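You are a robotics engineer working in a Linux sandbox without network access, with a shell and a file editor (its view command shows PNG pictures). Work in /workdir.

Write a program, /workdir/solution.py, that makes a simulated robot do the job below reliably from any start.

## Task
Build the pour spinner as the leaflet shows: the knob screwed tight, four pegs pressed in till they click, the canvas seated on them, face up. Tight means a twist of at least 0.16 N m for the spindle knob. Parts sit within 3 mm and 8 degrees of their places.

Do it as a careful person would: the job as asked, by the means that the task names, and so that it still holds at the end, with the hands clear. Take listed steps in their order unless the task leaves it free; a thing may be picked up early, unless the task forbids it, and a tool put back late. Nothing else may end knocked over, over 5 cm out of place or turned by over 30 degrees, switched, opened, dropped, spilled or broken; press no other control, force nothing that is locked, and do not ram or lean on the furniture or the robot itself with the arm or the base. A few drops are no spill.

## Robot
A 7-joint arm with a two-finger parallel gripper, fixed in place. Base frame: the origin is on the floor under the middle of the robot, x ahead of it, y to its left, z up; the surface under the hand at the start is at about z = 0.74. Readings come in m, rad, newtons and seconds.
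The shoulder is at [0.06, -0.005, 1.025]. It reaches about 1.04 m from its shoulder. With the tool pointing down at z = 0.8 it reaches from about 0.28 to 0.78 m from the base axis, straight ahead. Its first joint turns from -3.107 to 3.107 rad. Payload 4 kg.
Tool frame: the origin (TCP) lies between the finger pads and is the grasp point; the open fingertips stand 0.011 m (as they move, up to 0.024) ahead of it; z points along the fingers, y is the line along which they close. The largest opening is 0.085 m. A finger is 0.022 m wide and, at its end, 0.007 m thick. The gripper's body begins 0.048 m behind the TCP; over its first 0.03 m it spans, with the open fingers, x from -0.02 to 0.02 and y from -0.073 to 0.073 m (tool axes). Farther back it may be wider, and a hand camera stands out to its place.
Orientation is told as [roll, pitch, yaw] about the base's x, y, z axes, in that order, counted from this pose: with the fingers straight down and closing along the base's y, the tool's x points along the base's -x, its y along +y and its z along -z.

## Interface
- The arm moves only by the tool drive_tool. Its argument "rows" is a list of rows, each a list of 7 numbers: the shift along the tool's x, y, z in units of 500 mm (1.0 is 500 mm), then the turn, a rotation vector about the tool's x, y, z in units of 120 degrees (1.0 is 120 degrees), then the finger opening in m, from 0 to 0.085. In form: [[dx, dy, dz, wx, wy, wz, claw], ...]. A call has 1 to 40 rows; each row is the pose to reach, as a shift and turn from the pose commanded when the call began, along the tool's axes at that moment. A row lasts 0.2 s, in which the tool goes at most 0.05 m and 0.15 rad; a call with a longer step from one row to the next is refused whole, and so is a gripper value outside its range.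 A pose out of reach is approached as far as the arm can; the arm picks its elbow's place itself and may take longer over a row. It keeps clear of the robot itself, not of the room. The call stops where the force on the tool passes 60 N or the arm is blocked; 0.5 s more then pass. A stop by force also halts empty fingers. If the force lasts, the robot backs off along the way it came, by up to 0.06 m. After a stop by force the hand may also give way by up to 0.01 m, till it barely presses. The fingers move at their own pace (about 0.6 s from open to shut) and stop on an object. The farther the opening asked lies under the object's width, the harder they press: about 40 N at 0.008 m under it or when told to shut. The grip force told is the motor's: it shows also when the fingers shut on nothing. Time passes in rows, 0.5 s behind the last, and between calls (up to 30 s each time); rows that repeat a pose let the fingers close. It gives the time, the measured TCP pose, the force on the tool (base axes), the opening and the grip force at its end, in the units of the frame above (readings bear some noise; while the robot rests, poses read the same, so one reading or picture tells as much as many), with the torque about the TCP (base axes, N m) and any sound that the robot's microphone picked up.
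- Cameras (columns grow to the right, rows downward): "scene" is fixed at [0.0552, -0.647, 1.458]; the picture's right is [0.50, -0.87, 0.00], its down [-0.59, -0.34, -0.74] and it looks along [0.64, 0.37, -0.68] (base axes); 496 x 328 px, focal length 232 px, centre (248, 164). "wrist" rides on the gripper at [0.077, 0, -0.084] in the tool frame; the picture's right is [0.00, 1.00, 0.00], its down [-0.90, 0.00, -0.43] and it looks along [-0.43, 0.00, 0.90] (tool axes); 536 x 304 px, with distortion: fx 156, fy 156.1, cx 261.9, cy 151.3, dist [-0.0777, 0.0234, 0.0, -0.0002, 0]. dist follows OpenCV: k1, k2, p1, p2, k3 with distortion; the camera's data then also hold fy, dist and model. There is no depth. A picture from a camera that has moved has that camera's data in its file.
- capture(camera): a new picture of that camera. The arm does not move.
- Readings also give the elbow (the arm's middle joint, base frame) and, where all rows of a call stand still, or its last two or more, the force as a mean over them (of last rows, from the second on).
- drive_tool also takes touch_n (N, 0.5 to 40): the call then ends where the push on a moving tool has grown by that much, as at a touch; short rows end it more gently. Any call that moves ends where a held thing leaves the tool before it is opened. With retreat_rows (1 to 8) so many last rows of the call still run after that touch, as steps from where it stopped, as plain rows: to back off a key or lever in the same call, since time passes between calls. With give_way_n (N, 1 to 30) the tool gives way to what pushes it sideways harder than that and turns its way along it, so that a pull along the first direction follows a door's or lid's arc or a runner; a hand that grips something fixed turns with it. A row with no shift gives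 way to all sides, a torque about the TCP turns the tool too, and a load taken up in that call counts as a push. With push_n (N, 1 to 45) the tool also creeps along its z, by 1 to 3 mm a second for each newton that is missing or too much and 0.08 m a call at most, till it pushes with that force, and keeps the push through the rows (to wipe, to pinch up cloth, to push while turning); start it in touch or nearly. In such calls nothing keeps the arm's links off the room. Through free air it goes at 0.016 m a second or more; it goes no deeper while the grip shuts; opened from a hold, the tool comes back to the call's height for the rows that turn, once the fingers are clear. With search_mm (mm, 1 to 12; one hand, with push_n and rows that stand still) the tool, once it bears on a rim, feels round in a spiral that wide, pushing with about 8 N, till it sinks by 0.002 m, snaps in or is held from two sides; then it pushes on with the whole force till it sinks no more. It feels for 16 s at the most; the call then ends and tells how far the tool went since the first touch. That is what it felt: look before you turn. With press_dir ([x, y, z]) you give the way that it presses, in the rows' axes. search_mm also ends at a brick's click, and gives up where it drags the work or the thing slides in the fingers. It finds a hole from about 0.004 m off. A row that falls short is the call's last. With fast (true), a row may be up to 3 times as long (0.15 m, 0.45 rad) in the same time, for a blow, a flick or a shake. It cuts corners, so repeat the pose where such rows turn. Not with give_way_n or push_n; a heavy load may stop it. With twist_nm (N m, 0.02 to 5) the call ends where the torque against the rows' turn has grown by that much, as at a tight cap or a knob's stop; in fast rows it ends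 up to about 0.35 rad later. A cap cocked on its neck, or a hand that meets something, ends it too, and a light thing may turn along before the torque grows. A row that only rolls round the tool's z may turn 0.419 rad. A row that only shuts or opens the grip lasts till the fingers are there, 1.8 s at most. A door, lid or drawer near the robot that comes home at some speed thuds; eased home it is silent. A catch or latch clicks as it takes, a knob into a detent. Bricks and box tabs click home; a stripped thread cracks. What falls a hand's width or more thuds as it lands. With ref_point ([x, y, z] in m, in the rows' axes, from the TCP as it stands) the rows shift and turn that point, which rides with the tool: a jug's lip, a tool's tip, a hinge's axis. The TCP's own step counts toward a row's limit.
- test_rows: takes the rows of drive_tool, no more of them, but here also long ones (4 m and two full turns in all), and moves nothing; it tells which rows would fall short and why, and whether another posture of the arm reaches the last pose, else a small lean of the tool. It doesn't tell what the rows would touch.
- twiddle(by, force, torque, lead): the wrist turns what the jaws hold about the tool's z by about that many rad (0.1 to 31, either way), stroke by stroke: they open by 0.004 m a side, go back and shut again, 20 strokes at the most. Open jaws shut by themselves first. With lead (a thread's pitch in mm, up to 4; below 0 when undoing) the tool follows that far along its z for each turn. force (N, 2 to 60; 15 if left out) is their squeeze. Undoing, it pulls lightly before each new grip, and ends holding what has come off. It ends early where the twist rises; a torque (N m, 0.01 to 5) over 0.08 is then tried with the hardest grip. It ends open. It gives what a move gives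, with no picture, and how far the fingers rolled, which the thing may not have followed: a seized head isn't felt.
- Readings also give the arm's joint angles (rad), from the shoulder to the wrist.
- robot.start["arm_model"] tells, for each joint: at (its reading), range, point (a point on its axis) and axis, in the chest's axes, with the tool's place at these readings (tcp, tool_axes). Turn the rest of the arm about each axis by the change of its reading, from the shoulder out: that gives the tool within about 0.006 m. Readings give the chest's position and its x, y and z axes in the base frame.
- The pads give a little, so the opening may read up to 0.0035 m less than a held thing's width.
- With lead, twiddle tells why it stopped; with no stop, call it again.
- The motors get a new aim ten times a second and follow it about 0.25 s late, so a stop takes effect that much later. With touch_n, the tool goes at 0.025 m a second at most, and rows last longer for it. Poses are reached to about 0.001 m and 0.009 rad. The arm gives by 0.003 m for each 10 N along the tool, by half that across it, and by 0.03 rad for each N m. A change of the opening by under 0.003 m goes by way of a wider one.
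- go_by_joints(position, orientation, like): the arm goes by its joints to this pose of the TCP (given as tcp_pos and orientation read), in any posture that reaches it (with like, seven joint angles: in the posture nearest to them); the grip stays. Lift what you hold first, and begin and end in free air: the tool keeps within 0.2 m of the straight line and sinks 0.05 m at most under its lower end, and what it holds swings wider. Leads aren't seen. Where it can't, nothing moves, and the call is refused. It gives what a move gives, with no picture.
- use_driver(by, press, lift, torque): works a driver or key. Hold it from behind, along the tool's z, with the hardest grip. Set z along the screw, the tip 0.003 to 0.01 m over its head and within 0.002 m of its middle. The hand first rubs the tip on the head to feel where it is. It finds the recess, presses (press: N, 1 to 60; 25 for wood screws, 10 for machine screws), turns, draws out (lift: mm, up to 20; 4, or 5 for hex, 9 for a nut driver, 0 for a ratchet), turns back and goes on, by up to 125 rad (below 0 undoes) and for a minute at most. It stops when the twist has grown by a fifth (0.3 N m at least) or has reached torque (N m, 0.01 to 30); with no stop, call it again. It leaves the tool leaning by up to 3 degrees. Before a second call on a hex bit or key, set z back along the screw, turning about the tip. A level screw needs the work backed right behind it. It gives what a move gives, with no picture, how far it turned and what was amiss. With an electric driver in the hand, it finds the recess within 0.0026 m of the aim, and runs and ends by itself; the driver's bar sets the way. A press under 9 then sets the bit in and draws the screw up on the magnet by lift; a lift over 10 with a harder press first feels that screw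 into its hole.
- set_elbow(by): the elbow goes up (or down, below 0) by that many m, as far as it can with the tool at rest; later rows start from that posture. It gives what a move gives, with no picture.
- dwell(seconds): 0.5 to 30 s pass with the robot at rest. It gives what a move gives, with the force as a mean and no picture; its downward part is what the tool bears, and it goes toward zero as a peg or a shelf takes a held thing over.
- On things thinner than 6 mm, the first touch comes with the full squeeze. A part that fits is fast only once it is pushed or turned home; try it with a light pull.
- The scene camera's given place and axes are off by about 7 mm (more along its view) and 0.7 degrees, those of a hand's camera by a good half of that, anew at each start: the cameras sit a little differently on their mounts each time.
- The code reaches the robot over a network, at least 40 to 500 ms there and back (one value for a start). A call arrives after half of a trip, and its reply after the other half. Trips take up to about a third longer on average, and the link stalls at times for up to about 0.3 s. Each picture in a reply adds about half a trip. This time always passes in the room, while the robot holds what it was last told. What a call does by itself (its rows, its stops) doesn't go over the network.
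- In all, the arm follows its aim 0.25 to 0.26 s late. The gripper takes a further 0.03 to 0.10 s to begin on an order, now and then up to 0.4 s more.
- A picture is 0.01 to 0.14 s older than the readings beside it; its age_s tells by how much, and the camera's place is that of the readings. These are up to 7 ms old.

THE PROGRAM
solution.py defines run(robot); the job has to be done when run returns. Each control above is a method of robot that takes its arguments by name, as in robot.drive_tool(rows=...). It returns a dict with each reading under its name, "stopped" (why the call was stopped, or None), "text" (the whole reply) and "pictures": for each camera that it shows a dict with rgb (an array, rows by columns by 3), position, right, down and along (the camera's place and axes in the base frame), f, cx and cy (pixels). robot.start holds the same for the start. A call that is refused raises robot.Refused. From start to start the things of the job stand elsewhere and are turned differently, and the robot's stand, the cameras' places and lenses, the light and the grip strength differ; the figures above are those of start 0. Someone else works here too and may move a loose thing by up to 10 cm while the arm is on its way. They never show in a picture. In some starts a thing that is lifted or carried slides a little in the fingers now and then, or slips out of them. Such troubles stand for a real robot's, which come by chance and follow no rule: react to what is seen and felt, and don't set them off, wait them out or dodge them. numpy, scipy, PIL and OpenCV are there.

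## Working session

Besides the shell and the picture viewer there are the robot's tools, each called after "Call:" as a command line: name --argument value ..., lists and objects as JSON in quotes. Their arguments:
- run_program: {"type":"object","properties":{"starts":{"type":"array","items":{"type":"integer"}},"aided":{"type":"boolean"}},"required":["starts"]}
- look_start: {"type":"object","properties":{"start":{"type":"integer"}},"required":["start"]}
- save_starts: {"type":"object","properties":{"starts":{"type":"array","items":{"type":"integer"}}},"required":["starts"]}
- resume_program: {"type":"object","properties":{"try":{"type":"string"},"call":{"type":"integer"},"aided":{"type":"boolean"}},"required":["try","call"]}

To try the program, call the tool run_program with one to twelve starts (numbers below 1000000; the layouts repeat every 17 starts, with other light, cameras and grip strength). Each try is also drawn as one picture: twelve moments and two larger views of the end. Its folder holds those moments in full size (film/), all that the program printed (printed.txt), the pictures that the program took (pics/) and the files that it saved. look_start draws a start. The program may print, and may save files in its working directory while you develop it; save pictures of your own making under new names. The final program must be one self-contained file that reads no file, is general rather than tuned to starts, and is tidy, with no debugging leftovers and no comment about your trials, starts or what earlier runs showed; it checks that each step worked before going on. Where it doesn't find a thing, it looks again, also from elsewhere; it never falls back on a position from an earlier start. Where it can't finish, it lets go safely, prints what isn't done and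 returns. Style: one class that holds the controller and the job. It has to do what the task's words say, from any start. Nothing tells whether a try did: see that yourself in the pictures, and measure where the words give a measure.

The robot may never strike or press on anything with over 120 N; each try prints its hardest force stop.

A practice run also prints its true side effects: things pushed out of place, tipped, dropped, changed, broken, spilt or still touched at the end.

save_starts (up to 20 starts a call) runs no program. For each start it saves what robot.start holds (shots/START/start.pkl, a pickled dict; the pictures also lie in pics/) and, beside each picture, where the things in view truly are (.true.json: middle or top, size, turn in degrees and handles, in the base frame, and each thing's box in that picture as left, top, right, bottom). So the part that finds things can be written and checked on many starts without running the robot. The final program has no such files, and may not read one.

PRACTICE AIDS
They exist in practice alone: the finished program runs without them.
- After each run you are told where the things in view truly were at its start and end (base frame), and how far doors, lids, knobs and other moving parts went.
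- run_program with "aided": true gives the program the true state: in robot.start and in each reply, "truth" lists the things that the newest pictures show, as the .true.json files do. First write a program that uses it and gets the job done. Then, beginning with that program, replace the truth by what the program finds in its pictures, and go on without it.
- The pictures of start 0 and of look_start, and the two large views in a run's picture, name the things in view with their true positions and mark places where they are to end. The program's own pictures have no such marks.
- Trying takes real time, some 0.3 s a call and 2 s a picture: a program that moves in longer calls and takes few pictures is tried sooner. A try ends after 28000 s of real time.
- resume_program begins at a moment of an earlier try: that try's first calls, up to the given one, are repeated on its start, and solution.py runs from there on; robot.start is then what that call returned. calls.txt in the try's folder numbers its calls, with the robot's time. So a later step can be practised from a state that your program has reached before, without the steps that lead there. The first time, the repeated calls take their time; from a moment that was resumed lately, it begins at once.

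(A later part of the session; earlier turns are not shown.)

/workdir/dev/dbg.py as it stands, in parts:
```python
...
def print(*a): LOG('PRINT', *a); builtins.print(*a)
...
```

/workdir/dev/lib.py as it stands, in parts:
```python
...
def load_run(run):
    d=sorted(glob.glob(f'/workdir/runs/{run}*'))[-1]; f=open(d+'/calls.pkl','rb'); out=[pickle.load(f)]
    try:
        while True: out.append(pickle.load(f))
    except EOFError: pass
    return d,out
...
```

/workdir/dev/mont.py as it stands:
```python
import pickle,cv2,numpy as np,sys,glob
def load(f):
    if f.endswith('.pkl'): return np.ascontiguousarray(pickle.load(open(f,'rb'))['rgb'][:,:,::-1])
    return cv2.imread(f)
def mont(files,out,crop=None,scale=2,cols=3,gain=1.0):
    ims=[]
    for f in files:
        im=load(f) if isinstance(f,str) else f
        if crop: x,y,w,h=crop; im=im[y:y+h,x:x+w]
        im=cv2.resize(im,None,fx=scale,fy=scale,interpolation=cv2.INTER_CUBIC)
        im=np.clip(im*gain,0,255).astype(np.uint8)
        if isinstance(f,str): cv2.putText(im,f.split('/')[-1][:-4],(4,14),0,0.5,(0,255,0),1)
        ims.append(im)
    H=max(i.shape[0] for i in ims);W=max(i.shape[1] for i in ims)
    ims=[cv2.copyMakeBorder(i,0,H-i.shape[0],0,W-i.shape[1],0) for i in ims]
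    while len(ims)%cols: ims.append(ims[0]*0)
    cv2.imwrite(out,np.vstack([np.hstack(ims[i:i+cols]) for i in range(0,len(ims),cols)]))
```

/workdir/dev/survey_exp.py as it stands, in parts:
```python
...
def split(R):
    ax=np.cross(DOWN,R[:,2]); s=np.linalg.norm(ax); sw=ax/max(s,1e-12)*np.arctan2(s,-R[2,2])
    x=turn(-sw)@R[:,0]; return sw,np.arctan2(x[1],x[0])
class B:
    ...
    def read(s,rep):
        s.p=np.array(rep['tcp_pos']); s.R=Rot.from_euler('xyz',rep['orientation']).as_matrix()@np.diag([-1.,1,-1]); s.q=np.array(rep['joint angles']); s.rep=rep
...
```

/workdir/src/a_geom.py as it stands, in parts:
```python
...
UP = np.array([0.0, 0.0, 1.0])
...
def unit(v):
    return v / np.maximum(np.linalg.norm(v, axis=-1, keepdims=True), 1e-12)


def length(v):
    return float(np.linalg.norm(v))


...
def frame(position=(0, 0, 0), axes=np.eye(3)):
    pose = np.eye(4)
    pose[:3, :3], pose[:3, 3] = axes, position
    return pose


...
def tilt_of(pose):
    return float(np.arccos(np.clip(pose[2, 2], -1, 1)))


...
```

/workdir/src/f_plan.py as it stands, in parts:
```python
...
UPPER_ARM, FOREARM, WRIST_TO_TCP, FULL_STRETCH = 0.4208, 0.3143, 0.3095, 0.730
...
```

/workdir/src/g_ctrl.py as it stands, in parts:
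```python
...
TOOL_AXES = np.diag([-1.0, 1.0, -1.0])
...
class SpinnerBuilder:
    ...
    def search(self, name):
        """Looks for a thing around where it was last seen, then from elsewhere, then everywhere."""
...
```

```bash
cd /workdir; cat > /tmp/t.py <<'E'
exec(open('/workdir/dev/lib.py').read())
d='runs/029_start127'
for v in range(76,101):
    st=pickle.load(open(f'{d}/v{v:03d}.pkl','rb'))
    P=[(t['centre'],t['tilt']) for t in st['truth'] if t['name']=='canvas peg']
    print(v,st['call'],P)
E
python3 /tmp/t.py | cut -c1-200;  dev/L 127 all | awk '/== drag +#534/{p=1} p{print; n++} n>14{exit}' | cut -c1-220
```

```text
76 394 [([0.638, -0.25, 0.828], 2), ([0.545, -0.582, 0.767], 0), ([0.602, -0.39, 0.828], 2), ([0.553, -0.35, 0.76], 83)]
77 396 [([0.638, -0.25, 0.828], 2), ([0.545, -0.582, 0.767], 0), ([0.602, -0.39, 0.828], 2), ([0.553, -0.35, 0.76], 83)]
78 399 [([0.638, -0.25, 0.828], 2), ([0.545, -0.582, 0.767], 0), ([0.602, -0.39, 0.828], 2), ([0.553, -0.35, 0.76], 83)]
79 410 [([0.638, -0.25, 0.828], 2), ([0.545, -0.582, 0.767], 0), ([0.602, -0.39, 0.828], 2), ([0.415, -0.418, 0.786], 2)]
80 416 [([0.638, -0.25, 0.828], 2), ([0.545, -0.582, 0.767], 0), ([0.602, -0.39, 0.828], 2), ([0.395, -0.438, 0.75], 83)]
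81 418 [([0.638, -0.25, 0.828], 2), ([0.545, -0.582, 0.767], 0), ([0.602, -0.39, 0.828], 2), ([0.395, -0.438, 0.75], 83)]
82 420 [([0.638, -0.25, 0.828], 2), ([0.545, -0.582, 0.767], 0), ([0.602, -0.39, 0.828], 2), ([0.395, -0.438, 0.75], 83)]
83 423 [([0.638, -0.25, 0.828], 2), ([0.545, -0.582, 0.767], 0), ([0.602, -0.39, 0.828], 2), ([0.395, -0.438, 0.75], 83)]
84 433 [([0.638, -0.25, 0.828], 2), ([0.545, -0.582, 0.767], 0), ([0.602, -0.39, 0.828], 2), ([0.41, -0.42, 0.786], 1)]
85 443 [([0.638, -0.25, 0.828], 2), ([0.545, -0.582, 0.767], 0), ([0.602, -0.39, 0.828], 2), ([0.411, -0.418, 0.767], 0)]
86 454 [([0.638, -0.25, 0.828], 2), ([0.545, -0.582, 0.767], 0), ([0.602, -0.39, 0.828], 2), ([0.552, -0.3, 0.85], 0)]
87 464 [([0.637, -0.25, 0.828], 2), ([0.545, -0.582, 0.767], 0), ([0.604, -0.391, 0.828], 2), ([0.552, -0.306, 0.828], 4)]
88 476 [([0.637, -0.25, 0.828], 2), ([0.554, -0.598, 0.75], 83), ([0.604, -0.391, 0.828], 2), ([0.552, -0.306, 0.828], 4)]
89 478 [([0.637, -0.25, 0.828], 2), ([0.554, -0.598, 0.75], 83), ([0.604, -0.391, 0.828], 2), ([0.552, -0.306, 0.828], 4)]
90 480 [([0.637, -0.25, 0.828], 2), ([0.554, -0.598, 0.75], 83), ([0.604, -0.391, 0.828], 2), ([0.552, -0.306, 0.828], 4)]
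91 482 [([0.637, -0.25, 0.828], 2), ([0.554, -0.598, 0.75], 83), ([0.604, -0.391, 0.828], 2), ([0.552, -0.306, 0.828], 4)]
92 484 [([0.637, -0.25, 0.828], 2), ([0.554, -0.598, 0.75], 83), ([0.604, -0.391, 0.828], 2), ([0.552, -0.306, 0.828], 4)]
93 494 [([0.637, -0.25, 0.828], 2), ([0.414, -0.42, 0.77], 83), ([0.604, -0.391, 0.828], 2), ([0.552, -0.306, 0.828], 4)]
94 500 [([0.637, -0.25, 0.828], 2), ([0.413, -0.42, 0.75], 83), ([0.604, -0.391, 0.828], 2), ([0.552, -0.306, 0.828], 4)]
95 510 [([0.637, -0.25, 0.828], 2), ([0.411, -0.42, 0.791], 0), ([0.604, -0.391, 0.828], 2), ([0.552, -0.306, 0.828], 4)]
96 516 [([0.637, -0.25, 0.828], 2), ([0.411, -0.42, 0.767], 0), ([0.604, -0.391, 0.828], 2), ([0.552, -0.306, 0.828], 4)]
97 530 [([0.637, -0.25, 0.828], 2), ([0.651, -0.382, 0.76], 83), ([0.604, -0.391, 0.828], 2), ([0.552, -0.306, 0.828], 4)]
98 532 [([0.637, -0.25, 0.828], 2), ([0.651, -0.382, 0.76], 83), ([0.604, -0.391, 0.828], 2), ([0.552, -0.306, 0.828], 4)]
99 534 [([0.637, -0.25, 0.828], 2), ([0.651, -0.382, 0.76], 83), ([0.604, -0.391, 0.828], 2), ([0.552, -0.306, 0.828], 4)]
100 546 [([0.662, -0.262, 0.828], 2), ([0.632, -0.383, 0.76], 83), ([0.576, -0.384, 0.832], 12), ([0.561, -0.281, 0.828], 4)]
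== drag  #534
    #535 drive 13  [0.6529, -0.37, 0.8349] F [0.3, -0.2, 0.5]  w 0.0073 t 1132.3  
    #536 drive 1  [0.6499, -0.3757, 0.8064] F [-0.2, -0.3, -0.1]  w 0.0073 t 1133.3  
    #537 drive 1  [0.6508, -0.3772, 0.8065] F [-0.7, 0.5, -0.2]  w 0.0073 t 1134.2  
    #538 drive 1  [0.652, -0.3783, 0.8051] F [-0.1, -0.3, -0.4]  w 0.0073 t 1135.0  
    #539 drive 1  [0.6521, -0.3781, 0.8066] F [-1.0, 0.3, -0.9]  w 0.0073 t 1135.8  
    #540 drive 1  [0.652, -0.3804, 0.798] F [-0.5, 1.1, 1.3]  w 0.0073 t 1136.8  
    #541 drive 5 {'touch_n': 2} [0.6521, -0.3804, 0.7934] F [0.0, 0.4, 1.4] [0.02, 0.03, 0.01] w 0.0073 t 1138.4 stopped in row 5: the force on the tool changed by as much as was aske 
  touch True 
    #542 drive 9 {'push_n': 4, 'press_dir': [-0.258915387880062, -0.00048303410620746554, 0.9658998853902868]} [0.6265, -0.3835, 0.7945] F [5.6, 11.6, 4.2]  w 0.0062 t 1140.8  
    #543 drive 1  [0.6253, -0.3837, 0.7947] F [6.0, 10.2, -1.0]  w 0.0062 t 1141.7  
    #544 drive 2  [0.6209, -0.3829, 0.8353] F [-0.2, 0.5, -0.4]  w 0.0074 t 1142.8  
== search peg 4 #544
    #545 drive 12  [0.6011, -0.3497, 0.9337] F [0.0, 0.6, 0.1]  w 0.085 t 1146.1  
  look v100 #546 
```

```bash
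cd /workdir; dev/S 119 170 | grep -v -e spindle | tail -42
```

```text
PRINT the peg 4 is nowhere to be seen; trying again
== press_peg peg 4 #633
== search peg 4 #633
 rotor True sup 0.67/785 yaw 170.6 blue arm true [0.621, -0.32, 0.802] err [-0.7 -1.5 -7.1] tilt 90.0/0 yawerr 41.6 
 rotor True sup 0.68/980 yaw 170.7 blue arm true [0.621, -0.32, 0.802] err [ 0.4 -2.1 -7.1] tilt 90.0/0 yawerr 41.7 
 spot peg 4 [] [4s]
 rotor True sup 0.66/776 yaw 170.4 blue arm true [0.621, -0.32, 0.802] err [-0.6 -1. -7.2] tilt 90.0/0 yawerr 41.4 
 spot peg 4 [] [4s]
 rotor False sup 0.28/234 yaw 170.4 blue arm true [0.621, -0.32, 0.802] err [-1.5 -0.7 -7.2] tilt 90.0/0 yawerr 41.4 
 rotor True sup 0.68/630 yaw 170.7 blue arm true [0.621, -0.32, 0.802] err [-0.9 -1.6 -6.8] tilt 90.0/0 yawerr 41.7 
 rotor True sup 0.62/968 yaw 170.7 blue arm true [0.621, -0.32, 0.802] err [-0.2 -1.5 -7.1] tilt 90.0/0 yawerr 41.7 
 rotor True sup 0.65/708 yaw 170.6 blue arm true [0.621, -0.32, 0.802] err [ 0.6 -1.1 -7.2] tilt 90.0/0 yawerr 41.6 
 spot peg 4 [] [14s]
PRINT the peg 4 is nowhere to be seen; trying again
== press_peg peg 4 #661
== search peg 4 #661
 rotor True sup 0.67/790 yaw 0.0 blue arm true [0.621, -0.32, 0.802] err [-0.6 -1.2 -7.2] tilt 90.0/0 yawerr -39.0 
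 rotor True sup 0.69/984 yaw 0.0 blue arm true [0.621, -0.32, 0.802] err [-0.3 -1.4 -7.1] tilt 90.0/0 yawerr -39.0 
 spot peg 4 [] [4s]
 rotor True sup 0.68/790 yaw 0.0 blue arm true [0.621, -0.32, 0.802] err [-0.8 -0.8 -7.1] tilt 90.0/0 yawerr -39.0 
 spot peg 4 [] [5s]
 rotor False sup 0.24/230 yaw 0.0 blue arm true [0.621, -0.32, 0.802] err [-1.2 -0.6 -7.1] tilt 90.0/0 yawerr -39.0 
 rotor True sup 0.69/639 yaw 0.0 blue arm true [0.621, -0.32, 0.802] err [-0.2 -0.5 -6.6] tilt 90.0/0 yawerr -39.0 
 rotor True sup 0.63/961 yaw 0.0 blue arm true [0.621, -0.32, 0.802] err [-0.3 -1. -7.2] tilt 90.0/0 yawerr -39.0 
 rotor True sup 0.66/695 yaw 0.0 blue arm true [0.621, -0.32, 0.802] err [ 0.5 -1.8 -7.2] tilt 90.0/0 yawerr -39.0 
 spot peg 4 [] [17s]
PRINT the peg 4 is nowhere to be seen; trying again
== press_peg peg 4 #689
== search peg 4 #689
 rotor True sup 0.68/796 yaw 0.0 blue arm true [0.621, -0.32, 0.802] err [-0.9 -1.1 -7.3] tilt 90.0/0 yawerr -39.0 
 rotor True sup 0.68/978 yaw 0.0 blue arm true [0.621, -0.32, 0.802] err [-0.6 -1.3 -7.3] tilt 90.0/0 yawerr -39.0 
 spot peg 4 [] [5s]
 rotor True sup 0.66/786 yaw 0.0 blue arm true [0.621, -0.32, 0.802] err [-0.7 -0.8 -7.5] tilt 90.0/0 yawerr -39.0 
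 spot peg 4 [] [6s]
 rotor False sup 0.24/231 yaw 0.0 blue arm true [0.621, -0.32, 0.802] err [-1.3 -0.7 -7.5] tilt 90.0/0 yawerr -39.0 
 rotor True sup 0.70/633 yaw 0.0 blue arm true [0.621, -0.32, 0.802] err [-0.2 -0.4 -7.1] tilt 90.0/0 yawerr -39.0 
 rotor True sup 0.64/962 yaw 0.0 blue arm true [0.621, -0.32, 0.802] err [ 0.1 -1.5 -7.5] tilt 90.0/0 yawerr -39.0 
 rotor True sup 0.65/702 yaw 0.0 blue arm true [0.621, -0.32, 0.802] err [-0.1 -0.9 -7.6] tilt 90.0/0 yawerr -39.0 
 spot peg 4 [] [17s]
PRINT Stopped: the peg 4 is nowhere to be seen
PRINT Not fitted: peg 4, canvas
END ['bearing', 'hub', 'blue arm', 'orange arm', 'collar', 'knob', 'peg 1', 'peg 2', 'peg 3'] cpu 489.540754846
```

```bash
cd /workdir; dev/S 123 170 | grep -v -e spindle | awk '/stack hub/{p=1} p{print; n++} n>32{exit}'; echo ......; dev/S 123 170 | grep -v -e spindle | awk '/lay_canvas/{p=1} p{print; n++} n>22{exit}'; dev/S 123 | grep -e '^ canvas' -e '^ rest' -e '^ rack'
```

```text
== stack hub #58
 grip hub direct True cost 0.00 lean 0 open 0.070
 confirm True sup 0.80/227 hub true [0.653, -0.128, 0.747] err [-0.6 -0.7 0. ] 
 grasp True w 0.0496 
DROP hub [0.0053 0.0308 0.1046]
PRINT the hub slipped out of the fingers; trying again
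== stack hub #72
== search hub #72
 spot hub [(([ 0.625, -0.289, 0.752]), (0.5), 0.0)] 
 spot hub [] 
 spot hub [] [3s]
PRINT the hub is nowhere to be seen; trying again
== stack hub #100
== search hub #100
 spot hub [(([ 0.625, -0.289, 0.752]), (0.53), 0.0)] 
 spot hub [(([ 0.625, -0.289, 0.752]), (0.47), 0.0)] 
 grip hub direct True cost 0.11 lean 0 open 0.070
 confirm True sup 0.40/142 hub true [0.626, -0.286, 0.773] err [ 0.4 -5.5 -15. ] tilt 0.0/45 
 grasp True w 0.051 
 in hand sup 0.17/229 [ 0.2 -0. 21.7] hub true [0.616, -0.317, 0.868] err [ 4.6 -2.6 -15.4] tilt 0.2/45 
 touch True z 0.0675 
 feel True clicks 0 z 0.0675 
 feel True clicks 0 z 0.0675 
 feel True clicks 0 z 0.0680 
 in hand sup 0.23/225 [-0.9 -0.7 21.7] hub true [0.617, -0.319, 0.867] err [ 3.8 -1.3 -15.9] tilt 0.1/45 
 touch True z 0.0675 
 feel True clicks 0 z 0.0676 
 feel True clicks 0 z 0.0680 
 feel True clicks 0 z 0.0677 
 in hand sup 0.22/231 [-1.8 -0.5 21.6] hub true [0.617, -0.319, 0.868] err [ 3.3 -1.2 -15.8] tilt 0.1/45 
 touch True z 0.0766 
 feel True clicks 0 z 0.0674 
 feel True clicks 0 z 0.0676 
......
== lay_canvas canvas #513
 rotor True sup 0.65/656 yaw 125.2 blue arm true [0.621, -0.32, 0.802] err [-0.6 0.1 0. ] tilt 0.5/0 yawerr -0.8 
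 grip canvas direct True cost 2.13 lean 81 open 0.045
 confirm True sup 0.92/296 canvas true [0.636, -0.603, 0.788] err [-1.1 0.2 0. ] yawerr 0.1 
 grasp False w 0.0442 
 grip canvas direct True cost 2.13 lean 81 open 0.045
 confirm False sup 0.18/296 canvas true [0.638, -0.582, 0.798] err [ -3.1 -20.8 -10. ] tilt 0.0/42 yawerr -3.9 
== search canvas #533
 spot canvas [] 
 spot canvas [] 
 rotor True sup 0.71/346 yaw 125.7 blue arm true [0.621, -0.32, 0.802] err [-1.3 0. 0.5] tilt 2.0/0 yawerr -0.3 
 rotor True sup 0.74/490 yaw 125.5 blue arm true [0.621, -0.32, 0.802] err [-0.6 0.6 0.3] tilt 0.9/0 yawerr -0.5 
 rotor True sup 0.77/689 yaw 126.0 blue arm true [0.621, -0.32, 0.802] err [-0.6 0.1 -0. ] tilt 2.0/0 yawerr -0.0 
 rotor True sup 0.77/509 yaw 125.7 blue arm true [0.621, -0.32, 0.802] err [-0.6 -0.2 0. ] tilt 1.1/0 yawerr -0.3 
 spot canvas [] [4s]
PRINT the canvas is nowhere to be seen; trying again
== lay_canvas canvas #561
 rotor True sup 0.69/667 yaw 125.5 blue arm true [0.621, -0.32, 0.802] err [-0.5 -0.1 0.1] tilt 1.0/0 yawerr -0.5 
== search canvas #563
 spot canvas [] 
 spot canvas [] 
 rotor True sup 0.72/358 yaw 125.3 blue arm true [0.621, -0.32, 0.802] err [-1.6 -0. 0.5] tilt 1.4/0 yawerr -0.7 
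 rotor True sup 0.69/474 yaw 125.2 blue arm true [0.621, -0.32, 0.802] err [-0.9 -0. 0.1] tilt 0.3/0 yawerr -0.8 
 canvas [ 0.635 -0.603 0.781] 0.84
 rack [ 0.605 -0.51 0.74 ] 0.73
 rest [ 0.635 -0.603 0.74 ] 0.00 [45s]
```

```bash
cd /workdir; dev/L 123 all | awk '/lay_canvas/{p=1} p{print; n++} n>34{exit}' | cut -c1-230; cat > /tmp/t.py <<'E'
exec(open('/workdir/dev/lib.py').read())
d,calls=load_run('029_start123')
ims=[]
for i,c in enumerate(calls[1:],1):
    if c[0]=='capture' and 513<i<538:
        print(i,[(t['name'],t['centre'],t['yaw'],t['tilt']) for t in c[2]['truth'] if t['name'] in('square canvas','canvas rest','peg rack')])
        ims.append(c[2]['pictures']['wrist']['rgb'][:,:,::-1])
mont(ims[1:5],'v/a.png',scale=1,cols=2)
E
python3 /tmp/t.py
```

```text
== lay_canvas canvas #513
== inspect_rotor  #513
    #514 drive 4  [0.5948, -0.306, 0.9288] F [0.8, 0.0, -0.5] [0.02, 0.02, -0.02] w 0.0848 t 1191.2  
  look v98 #515 
  spindle sup 0.62/890 [ 0.6206 -0.3203] tray true [0.621, -0.32, 0.785] err [-0.4 -0.3  0. ] tilt 0.0/0 
  rotor True sup 0.65/656 yaw 125.2 blue arm true [0.621, -0.32, 0.802] err [-0.6  0.1  0. ] tilt 0.5/0 yawerr -0.8 
  grip canvas direct True cost 2.13 lean 81 open 0.045 posture [ 0.46  1.3  -1.67] [3s]
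    #516 drive 8  [0.5731, -0.5773, 0.8907] F [0.3, -0.3, -0.7] [-0.03, 0.06, -0.02] w 0.0848 t 1197.7  
  look v99 #517 
  confirm True sup 0.92/296 canvas true [0.636, -0.603, 0.788] err [-1.1  0.2  0. ] tilt 0.0/0 yawerr 0.1 
    #518 drive 19  [0.5359, -0.4974, 0.8214] F [0.0, 1.0, -0.3] [-0.04, -0.02, 0.02] w 0.0447 t 1202.8  
    #519 drive 1  [0.5502, -0.5141, 0.8088] F [0.2, -0.7, 0.9] [0.03, 0.01, 0.03] w 0.0447 t 1203.8  
    #520 drive 1  [0.5519, -0.5133, 0.809] F [-0.3, -1.0, 1.0] [-0.01, -0.01, 0.06] w 0.0447 t 1204.8  
    #521 drive 1  [0.5518, -0.5136, 0.8077] F [0.1, 0.8, -0.9] [-0.02, 0.02, 0.0] w 0.0447 t 1205.8  
    #522 drive 1  [0.5522, -0.5145, 0.8077] F [-0.3, 0.3, -0.3] [0.03, 0.0, -0.03] w 0.0447 t 1206.8  
    #523 drive 13 {'touch_n': 4} [0.5659, -0.5311, 0.7962] F [0.1, 0.0, -0.3] [-0.04, 0.0, 0.04] w 0.0447 t 1210.2  
  touch False 
    #524 drive 3  [0.5663, -0.5258, 0.8096] F [-0.4, -0.7, 0.6] [-0.04, -0.01, 0.0] w 0.0455 t 1212.3 stopped in row 3: the arm was blocked (forearm on something outside);  {'the forearm leant on some
    #525 drive 1  [0.571, -0.5263, 0.8248] F [0.6, 1.4, 0.5] [0.03, 0.05, -0.07] w 0.0455 t 1213.4 stopped in row 1: the arm was blocked (forearm on something outside);  {'the forearm leant on somethi
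    #526 drive 2  [0.5789, -0.5225, 0.851] F [-0.2, 0.5, 0.6] [0.04, 0.01, -0.01] w 0.0449 t 1215.4 stopped in row 2: the arm was blocked (forearm on something outside);  {'the forearm leant on someth
    #527 drive 5  [0.5804, -0.5211, 0.8532] F [-0.2, -1.1, -0.1] [-0.03, -0.01, 0.01] w 0.0449 t 1216.8 stopped in row 4: the arm was blocked (forearm on something outside);  {'the forearm leant on so
    #528 drive 1  [0.5814, -0.5211, 0.8547] F [0.1, 0.2, -0.1] [0.02, -0.02, 0.0] w 0.0 t 1218.2  {'the forearm leant on something, up to 19 N': '', 'hardest press of base, trunk or arm so far': '65 N
    #529 drive 1  [0.5815, -0.5206, 0.8527] F [-0.1, 0.3, -0.5] [-0.02, -0.01, 0.01] w 0.0446 t 1219.6  {'the forearm leant on something, up to 12 N': '', 'hardest press of base, trunk or arm so far':
    #530 drive 6  [0.5663, -0.5321, 0.7961] F [0.7, 1.1, 1.5] [-0.06, -0.05, 0.05] w 0.0449 t 1221.6  {'hardest press of base, trunk or arm so far': '65 N'}
    #531 drive 3  [0.538, -0.4964, 0.8182] F [0.3, -0.2, -0.3] [0.03, 0.04, -0.02] w 0.0442 t 1223.0  {'hardest press of base, trunk or arm so far': '65 N'}
  grasp False w 0.0442 
  grip canvas direct True cost 2.13 lean 81 open 0.045 posture [ 0.46  1.3  -1.67] [4s]
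    #532 drive 18  [0.5727, -0.577, 0.8924] F [-0.1, 0.2, 0.2] [0.03, 0.03, 0.03] w 0.0848 t 1232.2  {'hardest press of base, trunk or arm so far': '65 N'}
  look v100 #533 
  confirm False sup 0.18/296 canvas true [0.638, -0.582, 0.798] err [ -3.1 -20.8 -10. ] tilt 0.0/42 yawerr -3.9 
== search canvas #533
    #534 drive 2  [0.5738, -0.5396, 0.9237] F [-0.9, -1.1, -0.3] [0.04, -0.02, -0.01] w 0.0848 t 1234.2  {'hardest press of base, trunk or arm so far': '65 N'}
  look v101 #535 
    #536 drive 10  [0.5663, -0.5683, 0.9278] F [-0.3, 0.5, 0.0] [-0.02, 0.0, 0.01] w 0.0848 t 1237.8  {'hardest press of base, trunk or arm so far': '65 N'}
  look v102 #537 
515 [('square canvas', [0.636, -0.603, 0.788], -94.0, 0), ('peg rack', [0.606, -0.51, 0.748], -90.0, 0), ('canvas rest', [0.636, -0.603, 0.76], -94.0, 0)]
517 [('square canvas', [0.636, -0.603, 0.788], -94.0, 0), ('canvas rest', [0.636, -0.603, 0.76], -94.0, 0), ('peg rack', [0.606, -0.51, 0.748], -90.0, 0)]
533 [('square canvas', [0.638, -0.582, 0.798], -90.0, 42), ('canvas rest', [0.636, -0.604, 0.76], -94.0, 0), ('peg rack', [0.606, -0.504, 0.748], -92.0, 0)]
535 [('square canvas', [0.638, -0.582, 0.798], -90.0, 42), ('peg rack', [0.606, -0.504, 0.748], -92.0, 0), ('canvas rest', [0.636, -0.604, 0.76], -94.0, 0)]
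537 [('square canvas', [0.638, -0.582, 0.798], -90.0, 42), ('canvas rest', [0.636, -0.604, 0.76], -94.0, 0), ('peg rack', [0.606, -0.504, 0.748], -92.0, 0)]
```

```bash
cd /workdir; cat > /tmp/t.py <<'E'
exec(open('/workdir/dev/lib.py').read())
d,calls=load_run('029_start123')
for i in list(range(440,533)):
    c=calls[i]
    if c[0]!='capture' and (i>512 or i%6==0): print(i,c[0][:5],np.round(c[2]['joint angles'],2),c[2]['elbow'])
print(calls[524][2]['text'])
E
python3 /tmp/t.py; grep -l "forearm\|upper arm\|elbow leant\|arm was blocked" runs/02[5-9]*/log.txt runs/01*/log.txt runs/02[0-4]*/log.txt; grep -c "by_joints" runs/027*/log.txt
```

```text
444 drive [-0.29  1.03  1.03  1.07 -0.97  1.38  1.18] [0.4053, -0.1119, 1.2374]
450 drive [-0.24  1.09  1.27  0.81 -1.03  1.7  -0.73] [0.4221, -0.1012, 1.2138]
456 drive [-0.23  1.22  1.2   0.83 -1.07  1.54 -0.55] [0.4472, -0.1008, 1.1633]
474 drive [-0.33  1.25  1.15  0.79 -1.05  1.51  0.06] [0.438, -0.1405, 1.1491]
480 drive [ 0.41  0.94  1.07  1.65 -0.9   1.12  0.91] [0.3782, 0.1274, 1.2656]
486 drive [ 0.2   1.31  0.99  0.94 -0.72  1.74  0.57] [0.4614, 0.069, 1.1289]
492 drive [-0.59  1.18  0.81  2.31 -2.43  1.53  2.62] [0.3787, -0.2269, 1.1801]
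498 drive [-0.23  1.01  1.25  1.64 -1.12  1.17  0.94] [0.407, -0.0881, 1.2455]
504 drive [-0.26  1.17  1.2   0.74 -1.08  1.51  0.33] [0.4332, -0.1036, 1.1846]
510 drive [-0.25  1.18  1.19  0.77 -1.08  1.47  0.34] [0.436, -0.1069, 1.1806]
513 drive [-0.25  1.12  1.18  0.75 -1.03  1.51  0.33] [0.4251, -0.1033, 1.2022]
514 drive [-0.09  1.03  1.21  1.   -0.93  1.59  0.48] [0.4193, -0.0452, 1.2355]
516 drive [-0.58  1.21  1.18  0.64 -1.15  1.37  0.32] [0.3857, -0.2249, 1.1674]
518 drive [-0.11  1.26  1.02  1.99 -2.88  0.94  0.04] [0.4587, -0.0532, 1.143]
519 drive [-0.14  1.29  1.01  1.91 -2.89  0.9   0.02] [0.4608, -0.0652, 1.1355]
520 drive [-0.13  1.3   1.01  1.9  -2.89  0.89  0.03] [0.4621, -0.0601, 1.131]
521 drive [-0.13  1.3   1.01  1.9  -2.89  0.89  0.03] [0.4637, -0.0631, 1.1331]
522 drive [-0.14  1.3   1.    1.9  -2.89  0.89  0.02] [0.4628, -0.0645, 1.1321]
523 drive [-0.16  1.33  0.99  1.82 -2.89  0.85  0.01] [0.4634, -0.0742, 1.1189]
524 drive [ 0.1   2.09  1.7   1.86 -3.04  0.86 -0.78] [0.4221, 0.022, 0.8074]
525 drive [ 0.1   2.09  1.72  1.85 -3.05  0.84 -0.8 ] [0.4214, 0.0237, 0.8116]
526 drive [ 0.1   2.06  1.75  1.87 -3.04  0.86 -0.82] [0.4304, 0.025, 0.8239]
527 drive [ 0.11  2.09  1.77  1.87 -3.06  0.83 -0.83] [0.4199, 0.0236, 0.8136]
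528 drive [ 0.11  2.09  1.77  1.86 -3.06  0.82 -0.83] [0.4199, 0.0236, 0.8136]
529 drive [ 0.11  2.09  1.77  1.86 -3.06  0.83 -0.83] [0.4221, 0.0304, 0.8094]
530 drive [-0.01  1.9   1.68  1.82 -2.78  1.09 -0.92] [0.4563, -0.016, 0.8856]
531 drive [ 0.05  1.88  1.69  1.99 -2.76  1.21 -0.89] [0.4575, 0.0081, 0.8899]
532 drive [-0.6   1.5   2.27  0.65 -2.21  1.75  0.28] [0.4002, -0.2502, 1.051]
time_s: 1212.3
tcp_pos: [0.5663, -0.5258, 0.8096]
orientation: [-1.325, -0.192, 0.576]
ft_force: [-0.4, -0.7, 0.6]
moment: [-0.04, -0.01, 0.0]
grip_width: 0.0455
gripper_force: 0.1
joint angles: [0.096, 2.093, 1.705, 1.855, -3.04, 0.864, -0.782]
elbow: [0.4221, 0.022, 0.8074]
joints allow a turn about the tool's z of: [2.269, -4.014]
the forearm leant on something, up to 33 N
chest position: [-0.0002, 0.0001, 1.0249]
chest axes: [[1.0, 0.0001, 0.0003], [-0.0001, 1.0, 0.0], [-0.0003, 0.0, 1.0]]
stops so far: 1
stopped in row 3: the arm was blocked (forearm on something outside); the commanded pose is now the measured one
runs/028_start110/log.txt
runs/028_start114/log.txt
runs/029_start123/log.txt
runs/027_start119/log.txt:0
runs/027_start122/log.txt:0
runs/027_start123/log.txt:0
runs/027_start124/log.txt:0
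runs/027_start125/log.txt:0
runs/027_start127/log.txt:0
runs/027_start129/log.txt:0
runs/027_start130/log.txt:0
runs/027_start131/log.txt:0
runs/027_start132/log.txt:1
runs/027_start133/log.txt:1
runs/027_start135/log.txt:0
```

```bash
cd /workdir; cat > /tmp/t.py <<'E'
exec(open('/workdir/dev/lib.py').read())
S=np.array([0.06,-0.005,1.025])
def swivel(r):
    ax=Rotation.from_euler('xyz',r['orientation']).as_matrix()@TOOL_AXES
    w=np.array(r['tcp_pos'])-WRIST_TO_TCP*ax[:,2]; al=unit(w-S); ac=unit(np.cross(UP,al)); up=np.cross(al,ac)
    e=np.array(r['elbow'])-S
    return np.degrees(np.arctan2(e@ac,e@up))
for d in sorted(glob.glob('runs/02[789]*')):
    _,calls=load_run(d[5:])
    R=[c[2] for c in calls[1:] if 'elbow' in c[2]]
    sw=np.array([swivel(r) for r in R]); z=np.array([r['elbow'][2] for r in R])
    lean=[i for i,r in enumerate(R) if 'leant' in r['text'] or 'blocked' in r['text']]
    print(d[5:],len(R),'swivel',sw[::max(1,len(R)//12)].round().astype(int),'max',int(abs(sw).max()),'min z %.2f'%z.min(),lean[:3])
E
python3 /tmp/t.py; grep -h "forearm\|arm was blocked" runs/028_start110/log.txt runs/028_start114/log.txt | cut -c1-250 | head; grep -rh "set_elbow" runs/*/calls.txt | wc -l
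```

```text
027_start119 236 swivel [-18 -16 -14 -11 -20  -6 -12   3   0   4 -27   6 -76] max 79 min z 0.94 []
027_start122 269 swivel [-13 -41 -41 -21 -14 -11 -18   0   4  56   9  16   1] max 55 min z 1.08 []
027_start123 194 swivel [  5 -13 -11 -10 -17  -8  -7  20   1   5   5   3 -22] max 39 min z 1.10 []
027_start124 204 swivel [ -3   5   7  11   5   4  10   2  -1   4  -2 -43] max 51 min z 1.10 []
027_start125 244 swivel [ -3 -39 -37 -23 -35 -29   0   4  -1  20 -44 -10  -2] max 48 min z 1.10 []
027_start127 218 swivel [  8  -6  -9  -9   4 -11  -5   1   0   0   4   6 -31] max 39 min z 1.12 []
027_start129 212 swivel [ 13  -2  -5   1  -3  -8  -6   1 -27   0   1   4   0] max 37 min z 1.18 []
027_start130 200 swivel [ -2 -20 -26 -32 -29 -21 -15   3   6   4 -22   1 106] max 106 min z 0.86 []
027_start131 183 swivel [-33 -21 -17   0   1 -24 -11 -18   0  -1   2   5   1] max 34 min z 1.18 []
027_start132 328 swivel [  2 -27 -24 -22   2   6   4 -15 -29  -7 -12 -26  -6] max 44 min z 1.13 []
027_start133 251 swivel [-43 -34 -37 -25 -44 -31 -66 -69 -94  15 -46  -5 102] max 102 min z 0.87 []
027_start135 237 swivel [14 -3 -1 13 -6 -1  0  1  5  5 89 87 30] max 89 min z 0.93 []
028_start103 446 swivel [-27 -31 -34 -23   3  -1   7  -9  13   6  -3  10   2] max 39 min z 1.05 []
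028_start105 437 swivel [-10 -35 -35  27   4  -3  47  20 -10 -25  14 -89 -44] max 119 min z 0.83 []
028_start109 598 swivel [-17 -10  -8   6 -16   6   1  -7 -13   4 -10 -10 -35] max 55 min z 1.10 []
028_start110 495 swivel [-12 -36 -34   3  -9 -15  -3 -13  -8  -6  -5  -8 -43] max 52 min z 1.04 [163]
028_start112 457 swivel [-25 -14   8  -9   2   4   2  -6  -5 -18 -33 -44  -8] max 102 min z 0.84 []
028_start114 659 swivel [  6 -15  -9   8   2  22   2   8  37  24   1  31 -14] max 78 min z 0.97 [435, 436]
028_start116 613 swivel [  8   7  33 -37  -7  -5 -11 -27   0 -27 -11  -7  -7] max 45 min z 1.08 []
028_start134 496 swivel [-13 -36 -35   1   8  21   7  24 -31  -8 -11  -5 -18] max 53 min z 1.16 []
029_start119 531 swivel [-18 -13  -4 -14 -10  13  -7 -46   0 -43 -49   7  -6] max 101 min z 1.14 []
029_start121 81 swivel [-13 -49 -38 -37 -36 -24 -56 -36 -62 -43 -59 -62 -55 -82] max 83 min z 1.16 []
029_start123 508 swivel [  5 -13 -24 -13 -19 -14   2  51  53  60  55  37  -7] max 137 min z 0.81 [424, 425, 426]
029_start125 125 swivel [ -3 -43 -37 -23 -35 -33 -29 -33 -34 -38 -34 -56 -71] max 76 min z 1.17 []
029_start127 546 swivel [  8 -10 -10  -9 -14   3 -58  -1   4   7  13  23 -50] max 105 min z 1.03 []
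029_start129 413 swivel [ 13   2   0   1  -6  -5   0   7   1   4  -4 -47  10] max 81 min z 1.06 []
029_start131 181 swivel [-33 -20  -8 -18 -15 -19  -2 -16 -14 -32 -45 -49 -57] max 67 min z 1.18 []
029_start133 280 swivel [-43 -35 -37 -38 -26 -45 -51 -59 -68 -67 -79 -65 -86] max 89 min z 1.16 []
    #200 drive 3  [0.6953, -0.3976, 0.7822] F [3.9, -6.0, -8.9]  w 0.0196 t 531.5 stopped in row 3: the arm was blocked (hand on something outside); the 
    #528 drive 3  [0.7571, -0.254, 0.7797] F [4.2, -1.4, -7.8]  w 0.0204 t 1257.5 stopped in row 3: the arm was blocked (hand on something outside); the 
    #529 drive 18  [0.7106, -0.2437, 0.7941] F [0.0, 3.2, -3.5]  w 0.0 t 1259.6 stopped in row 5: the arm was blocked (hand on something outside); the 
0
```

```bash
cd /workdir; cat > dev/elb.py <<'E'
exec(open('/workdir/dev/lib.py').read())
S=np.array([0.06,-0.005,1.025])
def swivel(r):
    ax=Rotation.from_euler('xyz',r['orientation']).as_matrix()@TOOL_AXES
    w=np.array(r['tcp_pos'])-WRIST_TO_TCP*ax[:,2]; al=unit(w-S); ac=unit(np.cross(UP,al)); up=np.cross(al,ac)
    e=np.array(r['elbow'])-S
    return np.degrees(np.arctan2(e@ac,e@up)), np.degrees(tilt_of(-frame((0,0,0),ax))),length(w-S)
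import re
for run in sys.argv[2:]:
    d,calls=load_run(run); marks={int(m[2]):m[1] for m in re.findall(r'(==) (.*?) *#(\d+)',open(d+'/log.txt').read())}
    print(run); last=0; ph=''
    for i,c in enumerate(calls[1:],1):
        ph=marks.get(i-1,ph)
        if 'elbow' not in c[2]: continue
        r=c[2]; sw,lean,st=swivel(r)
        if abs(sw-last)>float(sys.argv[1]) or c[0]=='set_elbow': print(' ',i,ph,c[0][:5],len(c[1].get('rows',())),'swivel %.0f->%.0f lean %.0f stretch %.2f z %.2f'%(last,sw,lean,st,r['elbow'][2]),np.round(r['joint angles'],1),r['tcp_pos'])
        last=sw
E
python3 dev/elb.py 22 027_start130 027_start133 027_start119 027_start135 028_start105 028_start112
```

```text
027_start130
  130 stack knob twidd 0 swivel -26->22 lean 1 stretch 0.68 z 1.23 [-0.4  1.1  0.5  0.8 -0.4  1.4 -2.6] [0.6201, -0.3705, 0.855]
  192 press_peg peg 3 drive 8 swivel 7->-21 lean 40 stretch 0.56 z 1.31 [-1.   0.9 -0.5  1.4 -0.1  0.4  0.8] [0.6832, -0.3696, 0.8946]
  202 press_peg peg 4 drive 10 swivel -23->2 lean 8 stretch 0.53 z 1.36 [-1.   0.6  0.1  1.5 -0.1  0.8  0.1] [0.3347, -0.4811, 0.8711]
  223 inspect_rotor drive 10 swivel 2->34 lean 60 stretch 0.50 z 1.21 [-0.3  1.1  0.7  1.7 -0.  -0.4  0.2] [0.5433, -0.5847, 0.8222]
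  227 inspect_rotor drive 4 swivel 34->74 lean 79 stretch 0.54 z 1.00 [-0.1  1.6  1.2  1.5 -0.5 -0.4  0.4] [0.5648, -0.6096, 0.8179]
  230 inspect_rotor drive 14 swivel 69->106 lean 90 stretch 0.57 z 0.87 [ 0.7  1.9  1.7  1.4 -0.4  0.9  0.1] [0.6164, -0.2573, 0.884]
  241 inspect_rotor drive 16 swivel 105->54 lean 0 stretch 0.69 z 1.24 [-0.3  1.   1.1  0.7 -0.9  1.7  0.3] [0.5964, -0.354, 0.9616]
027_start133
  1  drive 11 swivel 0->-43 lean 17 stretch 0.49 z 1.35 [ 2.4 -0.7  1.9  1.7  1.   1.4  1.5] [0.5019, -0.0915, 0.9501]
  5  drive 11 swivel -44->-9 lean 0 stretch 0.41 z 1.44 [ 2.5 -0.2  2.2  2.   0.2  1.  -0.4] [0.3799, 0.0659, 0.9603]
  212 by_joints go_by 0 swivel -75->-1 lean 0 stretch 0.60 z 1.39 [-0.7  0.5 -0.   1.2  0.   1.4  0. ] [0.4703, -0.3199, 1.0209]
  230 put_down drive 20 swivel 28->-28 lean 23 stretch 0.58 z 1.26 [-1.4  1.  -0.6  1.3  0.1  1.   1. ] [0.3948, -0.4356, 0.8133]
  241 put_down drive 16 swivel -46->-9 lean 44 stretch 0.64 z 1.20 [-0.6  1.2 -0.1  1.   0.1  1.7 -0.1] [0.426, -0.2166, 0.7934]
  271 inspect_rotor drive 10 swivel -3->36 lean 60 stretch 0.49 z 1.21 [-0.3  1.1  0.7  1.7  0.1 -0.5  0.1] [0.5458, -0.577, 0.8217]
  275 inspect_rotor drive 4 swivel 36->66 lean 76 stretch 0.52 z 1.05 [-0.1  1.5  1.1  1.6 -0.3 -0.5  0.3] [0.5664, -0.6009, 0.8264]
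  279 inspect_rotor drive 14 swivel 64->103 lean 90 stretch 0.57 z 0.88 [ 0.8  1.9  1.6  1.4 -0.3  0.9 -0. ] [0.6138, -0.2084, 0.88]
  296 inspect_rotor drive 16 swivel 102->50 lean 0 stretch 0.66 z 1.27 [-0.2  1.   1.1  0.9 -0.8  1.6  0.4] [0.5937, -0.3072, 0.9619]
027_start119
  162 stack knob twidd 0 swivel -11->29 lean 1 stretch 0.65 z 1.24 [-0.3  1.   0.6  1.  -0.5  1.3 -2.7] [0.6211, -0.3205, 0.8491]
  164 stack knob twidd 0 swivel 33->3 lean 1 stretch 0.65 z 1.26 [-0.5  1.   0.1  0.9 -0.1  1.2 -0.1] [0.6209, -0.3207, 0.8444]
  223 press_peg peg 4 drive 14 swivel 2->-32 lean 40 stretch 0.72 z 1.09 [-1.4  1.4 -0.4  0.3 -0.2  1.8  2.1] [0.3383, -0.5719, 0.8144]
  232 put_down drive 18 swivel -27->6 lean 44 stretch 0.62 z 1.22 [-0.7  1.1  0.1  1.1 -0.3  1.6 -0.2] [0.4179, -0.2258, 0.7929]
  261 inspect_rotor drive 18 swivel 7->-37 lean 63 stretch 0.49 z 1.19 [-1.2  1.2 -0.7  1.7 -0.3 -0.8 -1.2] [0.6141, -0.5289, 0.8236]
  272 inspect_rotor drive 10 swivel -36->-76 lean 90 stretch 0.36 z 0.99 [-1.9  1.7 -1.1  2.1  1.1 -0.5 -0.8] [0.5069, -0.3249, 0.885]
  280 inspect_rotor drive 18 swivel -80->-50 lean 0 stretch 0.66 z 1.26 [-0.8  1.  -1.   0.9  0.8  1.6 -0.4] [0.595, -0.3039, 0.9588]
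027_start135
  138 stack knob twidd 0 swivel 1->31 lean 1 stretch 0.66 z 1.23 [-0.1  1.   0.6  0.9 -0.6  1.3 -2.8] [0.6705, -0.2201, 0.8486]
  231 inspect_rotor drive 13 swivel 43->88 lean 90 stretch 0.67 z 0.95 [ 0.7  1.8  1.5  0.9 -0.1  1.4 -0.2] [0.6806, -0.108, 0.8831]
  267 inspect_rotor drive 15 swivel 84->42 lean 0 stretch 0.67 z 1.28 [-0.   0.9  0.9  0.9 -0.7  1.6  0.3] [0.6442, -0.2098, 0.9617]
028_start105
  136 stack knob twidd 0 swivel -28->24 lean 1 stretch 0.69 z 1.22 [-0.4  1.1  0.5  0.7 -0.4  1.4 -2.6] [0.6206, -0.3701, 0.849]
  138 stack knob twidd 0 swivel 27->-1 lean 1 stretch 0.68 z 1.23 [-0.6  1.1  0.1  0.7 -0.1  1.3  0.1] [0.6206, -0.3701, 0.8442]
  246 put_down drive 20 swivel -4->29 lean 44 stretch 0.36 z 1.33 [-0.5  0.7  0.8  2.2  1.  -0.8 -0.9] [0.3927, -0.4592, 0.8525]
  272 by_joints go_by 0 swivel 50->5 lean 0 stretch 0.63 z 1.37 [-0.7  0.6  0.2  1.1 -0.1  1.4  0.1] [0.4707, -0.3713, 1.0209]
  292 put_down drive 7 swivel -18->17 lean 40 stretch 0.37 z 1.34 [0.5 0.7 0.5 2.1 1.1 0.4 0.7] [0.4859, -0.1323, 0.8136]
  324 put_down drive 8 swivel 22->-6 lean 0 stretch 0.61 z 1.31 [-1.   0.8 -0.1  1.2  0.1  1.1 -0.2] [0.4111, -0.4723, 0.8729]
  387 search peg 4 drive 19 swivel -26->-3 lean 8 stretch 0.68 z 1.25 [-0.4  1.  -0.   0.8  0.2  1.4 -1.8] [0.6628, -0.2647, 0.8829]
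  393 search peg 4 drive 16 swivel -29->-6 lean 10 stretch 0.56 z 1.32 [-0.6  0.8 -0.1  1.4  0.3  0.8 -1. ] [0.546, -0.3276, 0.8332]
  405 search peg 4 drive 16 swivel -30->-8 lean 10 stretch 0.55 z 1.32 [-0.6  0.8 -0.2  1.4  0.3  0.8 -1. ] [0.5439, -0.3309, 0.8331]
  411 search peg 4 drive 16 swivel -28->-2 lean 24 stretch 0.64 z 1.28 [-0.5  0.9 -0.   1.   0.4  1.  -1.2] [0.6052, -0.4413, 0.8771]
  456 put_down drive 12 swivel 12->-40 lean 44 stretch 0.65 z 1.14 [-1.   1.3 -0.7  0.9  0.3  1.8 -0.6] [0.4183, -0.2766, 0.7948]
  478 put_down drive 20 swivel -52->-103 lean 62 stretch 0.33 z 0.90 [-2.1  1.9 -1.6  2.2  2.6  0.9 -0.7] [0.3955, -0.4526, 0.8099]
  485 put_down drive 11 swivel -106->-84 lean 16 stretch 0.50 z 1.14 [-1.6  1.3 -1.6  1.6  1.5  1.5 -1.1] [0.4027, -0.4568, 0.8715]
  514 inspect_rotor drive 3 swivel -86->-119 lean 79 stretch 0.59 z 0.83 [-1.5  2.1 -1.9  1.3  3.1  0.5  0.4] [0.6133, -0.6696, 0.8167]
  518 inspect_rotor drive 16 swivel -115->-25 lean 90 stretch 0.57 z 1.14 [-0.1  1.3 -0.4  1.4  1.8  1.9 -1.1] [0.6089, -0.2609, 0.8819]
028_start112
  1  drive 11 swivel 0->-25 lean 17 stretch 0.57 z 1.36 [ 0.2  0.7 -0.6  1.4  0.6  1.4  1.3] [0.5122, 0.1588, 0.9507]
  157 stack knob twidd 0 swivel -6->35 lean 1 stretch 0.58 z 1.29 [ 0.3  0.9  0.8  1.4 -0.7  1.1 -2.9] [0.6211, -0.0702, 0.8495]
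  515 inspect_rotor drive 19 swivel -31->-85 lean 74 stretch 0.39 z 0.95 [-2.2  1.8 -1.2  2.  -0.9 -0.1 -2.5] [0.4207, -0.401, 0.8085]
  524 inspect_rotor drive 20 swivel -102->-47 lean 71 stretch 0.26 z 1.34 [-1.4  0.8 -1.4  2.4 -0.6 -1.2 -2. ] [0.5162, -0.2645, 1.0328]
  526 inspect_rotor drive 17 swivel -25->3 lean 90 stretch 0.64 z 1.12 [ 0.6  1.4  0.1  1.1 -2.  -1.8  2.3] [0.627, 0.0405, 0.8837]
  537 inspect_rotor drive 15 swivel 2->-23 lean 0 stretch 0.59 z 1.36 [-0.4  0.7 -0.6  1.3 -2.8 -1.3  2.9] [0.5907, -0.0663, 0.9619]
  540 by_joints go_by 0 swivel -32->-5 lean 0 stretch 0.52 z 1.43 [-0.3  0.3 -0.2  1.6  0.1  1.3 -0.1] [0.4714, -0.0699, 1.0207]
```

```bash
cd /workdir; cat > /tmp/t.py <<'E'
exec(open('/workdir/dev/elb.py').read().split('import re')[0])
import re
for d in sorted(glob.glob('runs/02[3-9]*'))+sorted(glob.glob('runs/01[5-9]*')):
    if not os.path.exists(d+'/log.txt'): continue
    m=re.search(r'== lay_canvas canvas #(\d+)',open(d+'/log.txt').read())
    if not m or not os.path.exists(d+'/calls.pkl'): continue
    _,calls=load_run(d[5:]); k=int(m[1])
    R=[c[2] for c in calls[k+1:] if 'elbow' in c[2]]
    if len(R)<5: continue
    J=np.array([r['joint angles'] for r in R]); sw=np.array([swivel(r)[0] for r in R]); z=np.array([r['elbow'][2] for r in R])
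    print(d[5:],'lay',int(d.split('start')[1])%17,'sw0 %4.0f j5_0 %4.1f'%(sw[0],J[0,4]),'| max|j5| %.1f  max sw %4.0f  min z %.2f'%(abs(J[:,4]).max(),sw[abs(sw).argmax()],z.min()), 'by_joints' in open(d+'/log.txt').read()[m.start():])
E
python3 /tmp/t.py | sort -k3 -n
```

```text
027_start119 lay 0 sw0    5 j5_0 -0.1 | max|j5| 1.4  max sw  -80  min z 0.94 False
017_start120 lay 1 sw0    5 j5_0 -0.1 | max|j5| 3.1  max sw -113  min z 1.11 True
028_start103 lay 1 sw0   14 j5_0 -0.3 | max|j5| 2.7  max sw  -39  min z 1.05 True
027_start122 lay 3 sw0   13 j5_0 -0.2 | max|j5| 2.6  max sw  -40  min z 1.12 False
028_start105 lay 3 sw0  -87 j5_0  1.4 | max|j5| 3.1  max sw -119  min z 0.83 False
027_start123 lay 4 sw0    3 j5_0 -0.1 | max|j5| 2.8  max sw  -39  min z 1.10 False
029_start123 lay 4 sw0   58 j5_0 -0.9 | max|j5| 3.1  max sw  137  min z 0.81 False
027_start124 lay 5 sw0    3 j5_0 -0.1 | max|j5| 2.7  max sw  -48  min z 1.10 False
027_start125 lay 6 sw0  -10 j5_0  0.1 | max|j5| 2.5  max sw  -43  min z 1.10 False
017_start126 lay 7 sw0    2 j5_0 -0.1 | max|j5| 2.7  max sw  -39  min z 1.08 False
028_start109 lay 7 sw0    1 j5_0 -0.0 | max|j5| 2.7  max sw  -35  min z 1.10 True
027_start127 lay 8 sw0    4 j5_0 -0.1 | max|j5| 2.6  max sw  -40  min z 1.12 False
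017_start128 lay 9 sw0   -0 j5_0 -0.0 | max|j5| 2.6  max sw  -41  min z 1.11 False
028_start112 lay 10 sw0  -44 j5_0  0.7 | max|j5| 2.8  max sw -103  min z 0.84 True
029_start129 lay 10 sw0    5 j5_0 -0.1 | max|j5| 0.9  max sw  -81  min z 1.06 True
027_start130 lay 11 sw0   -1 j5_0 -0.0 | max|j5| 0.9  max sw  107  min z 0.86 False
027_start132 lay 13 sw0  -34 j5_0  0.6 | max|j5| 3.0  max sw  -36  min z 1.13 False
027_start133 lay 14 sw0   -8 j5_0  0.1 | max|j5| 0.8  max sw  103  min z 0.87 False
027_start135 lay 16 sw0    2 j5_0 -0.1 | max|j5| 0.8  max sw   90  min z 0.93 False
```

```bash
cd /workdir; dev/L 129 all | grep -n -B7 -A2 REFUSED | cut -c1-330 | head -60
```

```text
796-    #463 drive 1  [0.4662, -0.3943, 0.8105] F [-0.2, 0.0, 0.3] [0.04, 0.07, -0.01] w 0.0117 t 1131.4  
797-    #464 drive 3  [0.466, -0.3955, 0.8509] F [-0.3, 0.2, -0.9] [0.04, 0.07, -0.03] w 0.0117 t 1132.8  
798-  grasp True w 0.0117 
799-    #465 drive 15  [0.4854, -0.3205, 0.9129] F [0.6, 0.3, -1.1] [0.02, 0.09, -0.01] w 0.0117 t 1135.5  {'out of reach, approached as far as the arm can': 'row 5 (row 5: joint 4 at its end (1 is at the
800-    #466 drive 4  [0.467, -0.3945, 0.8497] F [0.2, 0.3, -1.3] [0.05, 0.09, -0.01] w 0.0117 t 1137.3  
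801-== by_joints  #466
802-    #467 drive 5  [0.467, -0.3941, 1.0212] F [-0.1, 0.4, 0.2] [0.03, 0.07, 0.05] w 0.0117 t 1139.3  
803:REFUSED go_by_joints it found no way there; nothing moved
804-PRINT the arm could not change its posture; trying again
805-== lay_canvas canvas #468
806-    #469 drive 16  [0.4846, -0.3216, 1.0206] F [0.4, 0.2, 0.1] [0.04, 0.07, -0.02] w 0.0117 t 1142.0  {'out of reach, approached as far as the arm can': 'row 3 (row 3: joint 4 at its end (1 is at the 
807-    #470 drive 2  [0.4678, -0.393, 1.0237] F [-0.7, -1.4, -1.2] [0.03, 0.1, 0.03] w 0.0117 t 1143.4  
808-== by_joints  #470
809-    #471 drive 1  [0.4679, -0.3934, 1.0233] F [0.3, -0.6, -0.8] [0.06, 0.07, 0.04] w 0.0117 t 1144.5  
810:REFUSED go_by_joints it found no way there; nothing moved
811-PRINT the arm could not change its posture; trying again
812-== lay_canvas canvas #472
813-    #473 drive 15  [0.4891, -0.3167, 1.0198] F [0.6, 0.1, -0.5] [0.01, 0.04, 0.0] w 0.0117 t 1147.4  {'out of reach, approached as far as the arm can': 'row 3 (row 3: joint 4 at its end (1 is at the s
814-    #474 drive 2  [0.4669, -0.3929, 1.0256] F [-0.6, -0.6, -0.3] [0.04, 0.04, 0.05] w 0.0117 t 1148.9  
815-== by_joints  #474
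816-    #475 drive 1  [0.4666, -0.3933, 1.0253] F [-0.2, 0.6, -1.0] [0.03, 0.07, -0.01] w 0.0117 t 1150.0  
817:REFUSED go_by_joints it found no way there; nothing moved
818-PRINT the arm could not change its posture; trying again
819-== lay_canvas canvas #476
```

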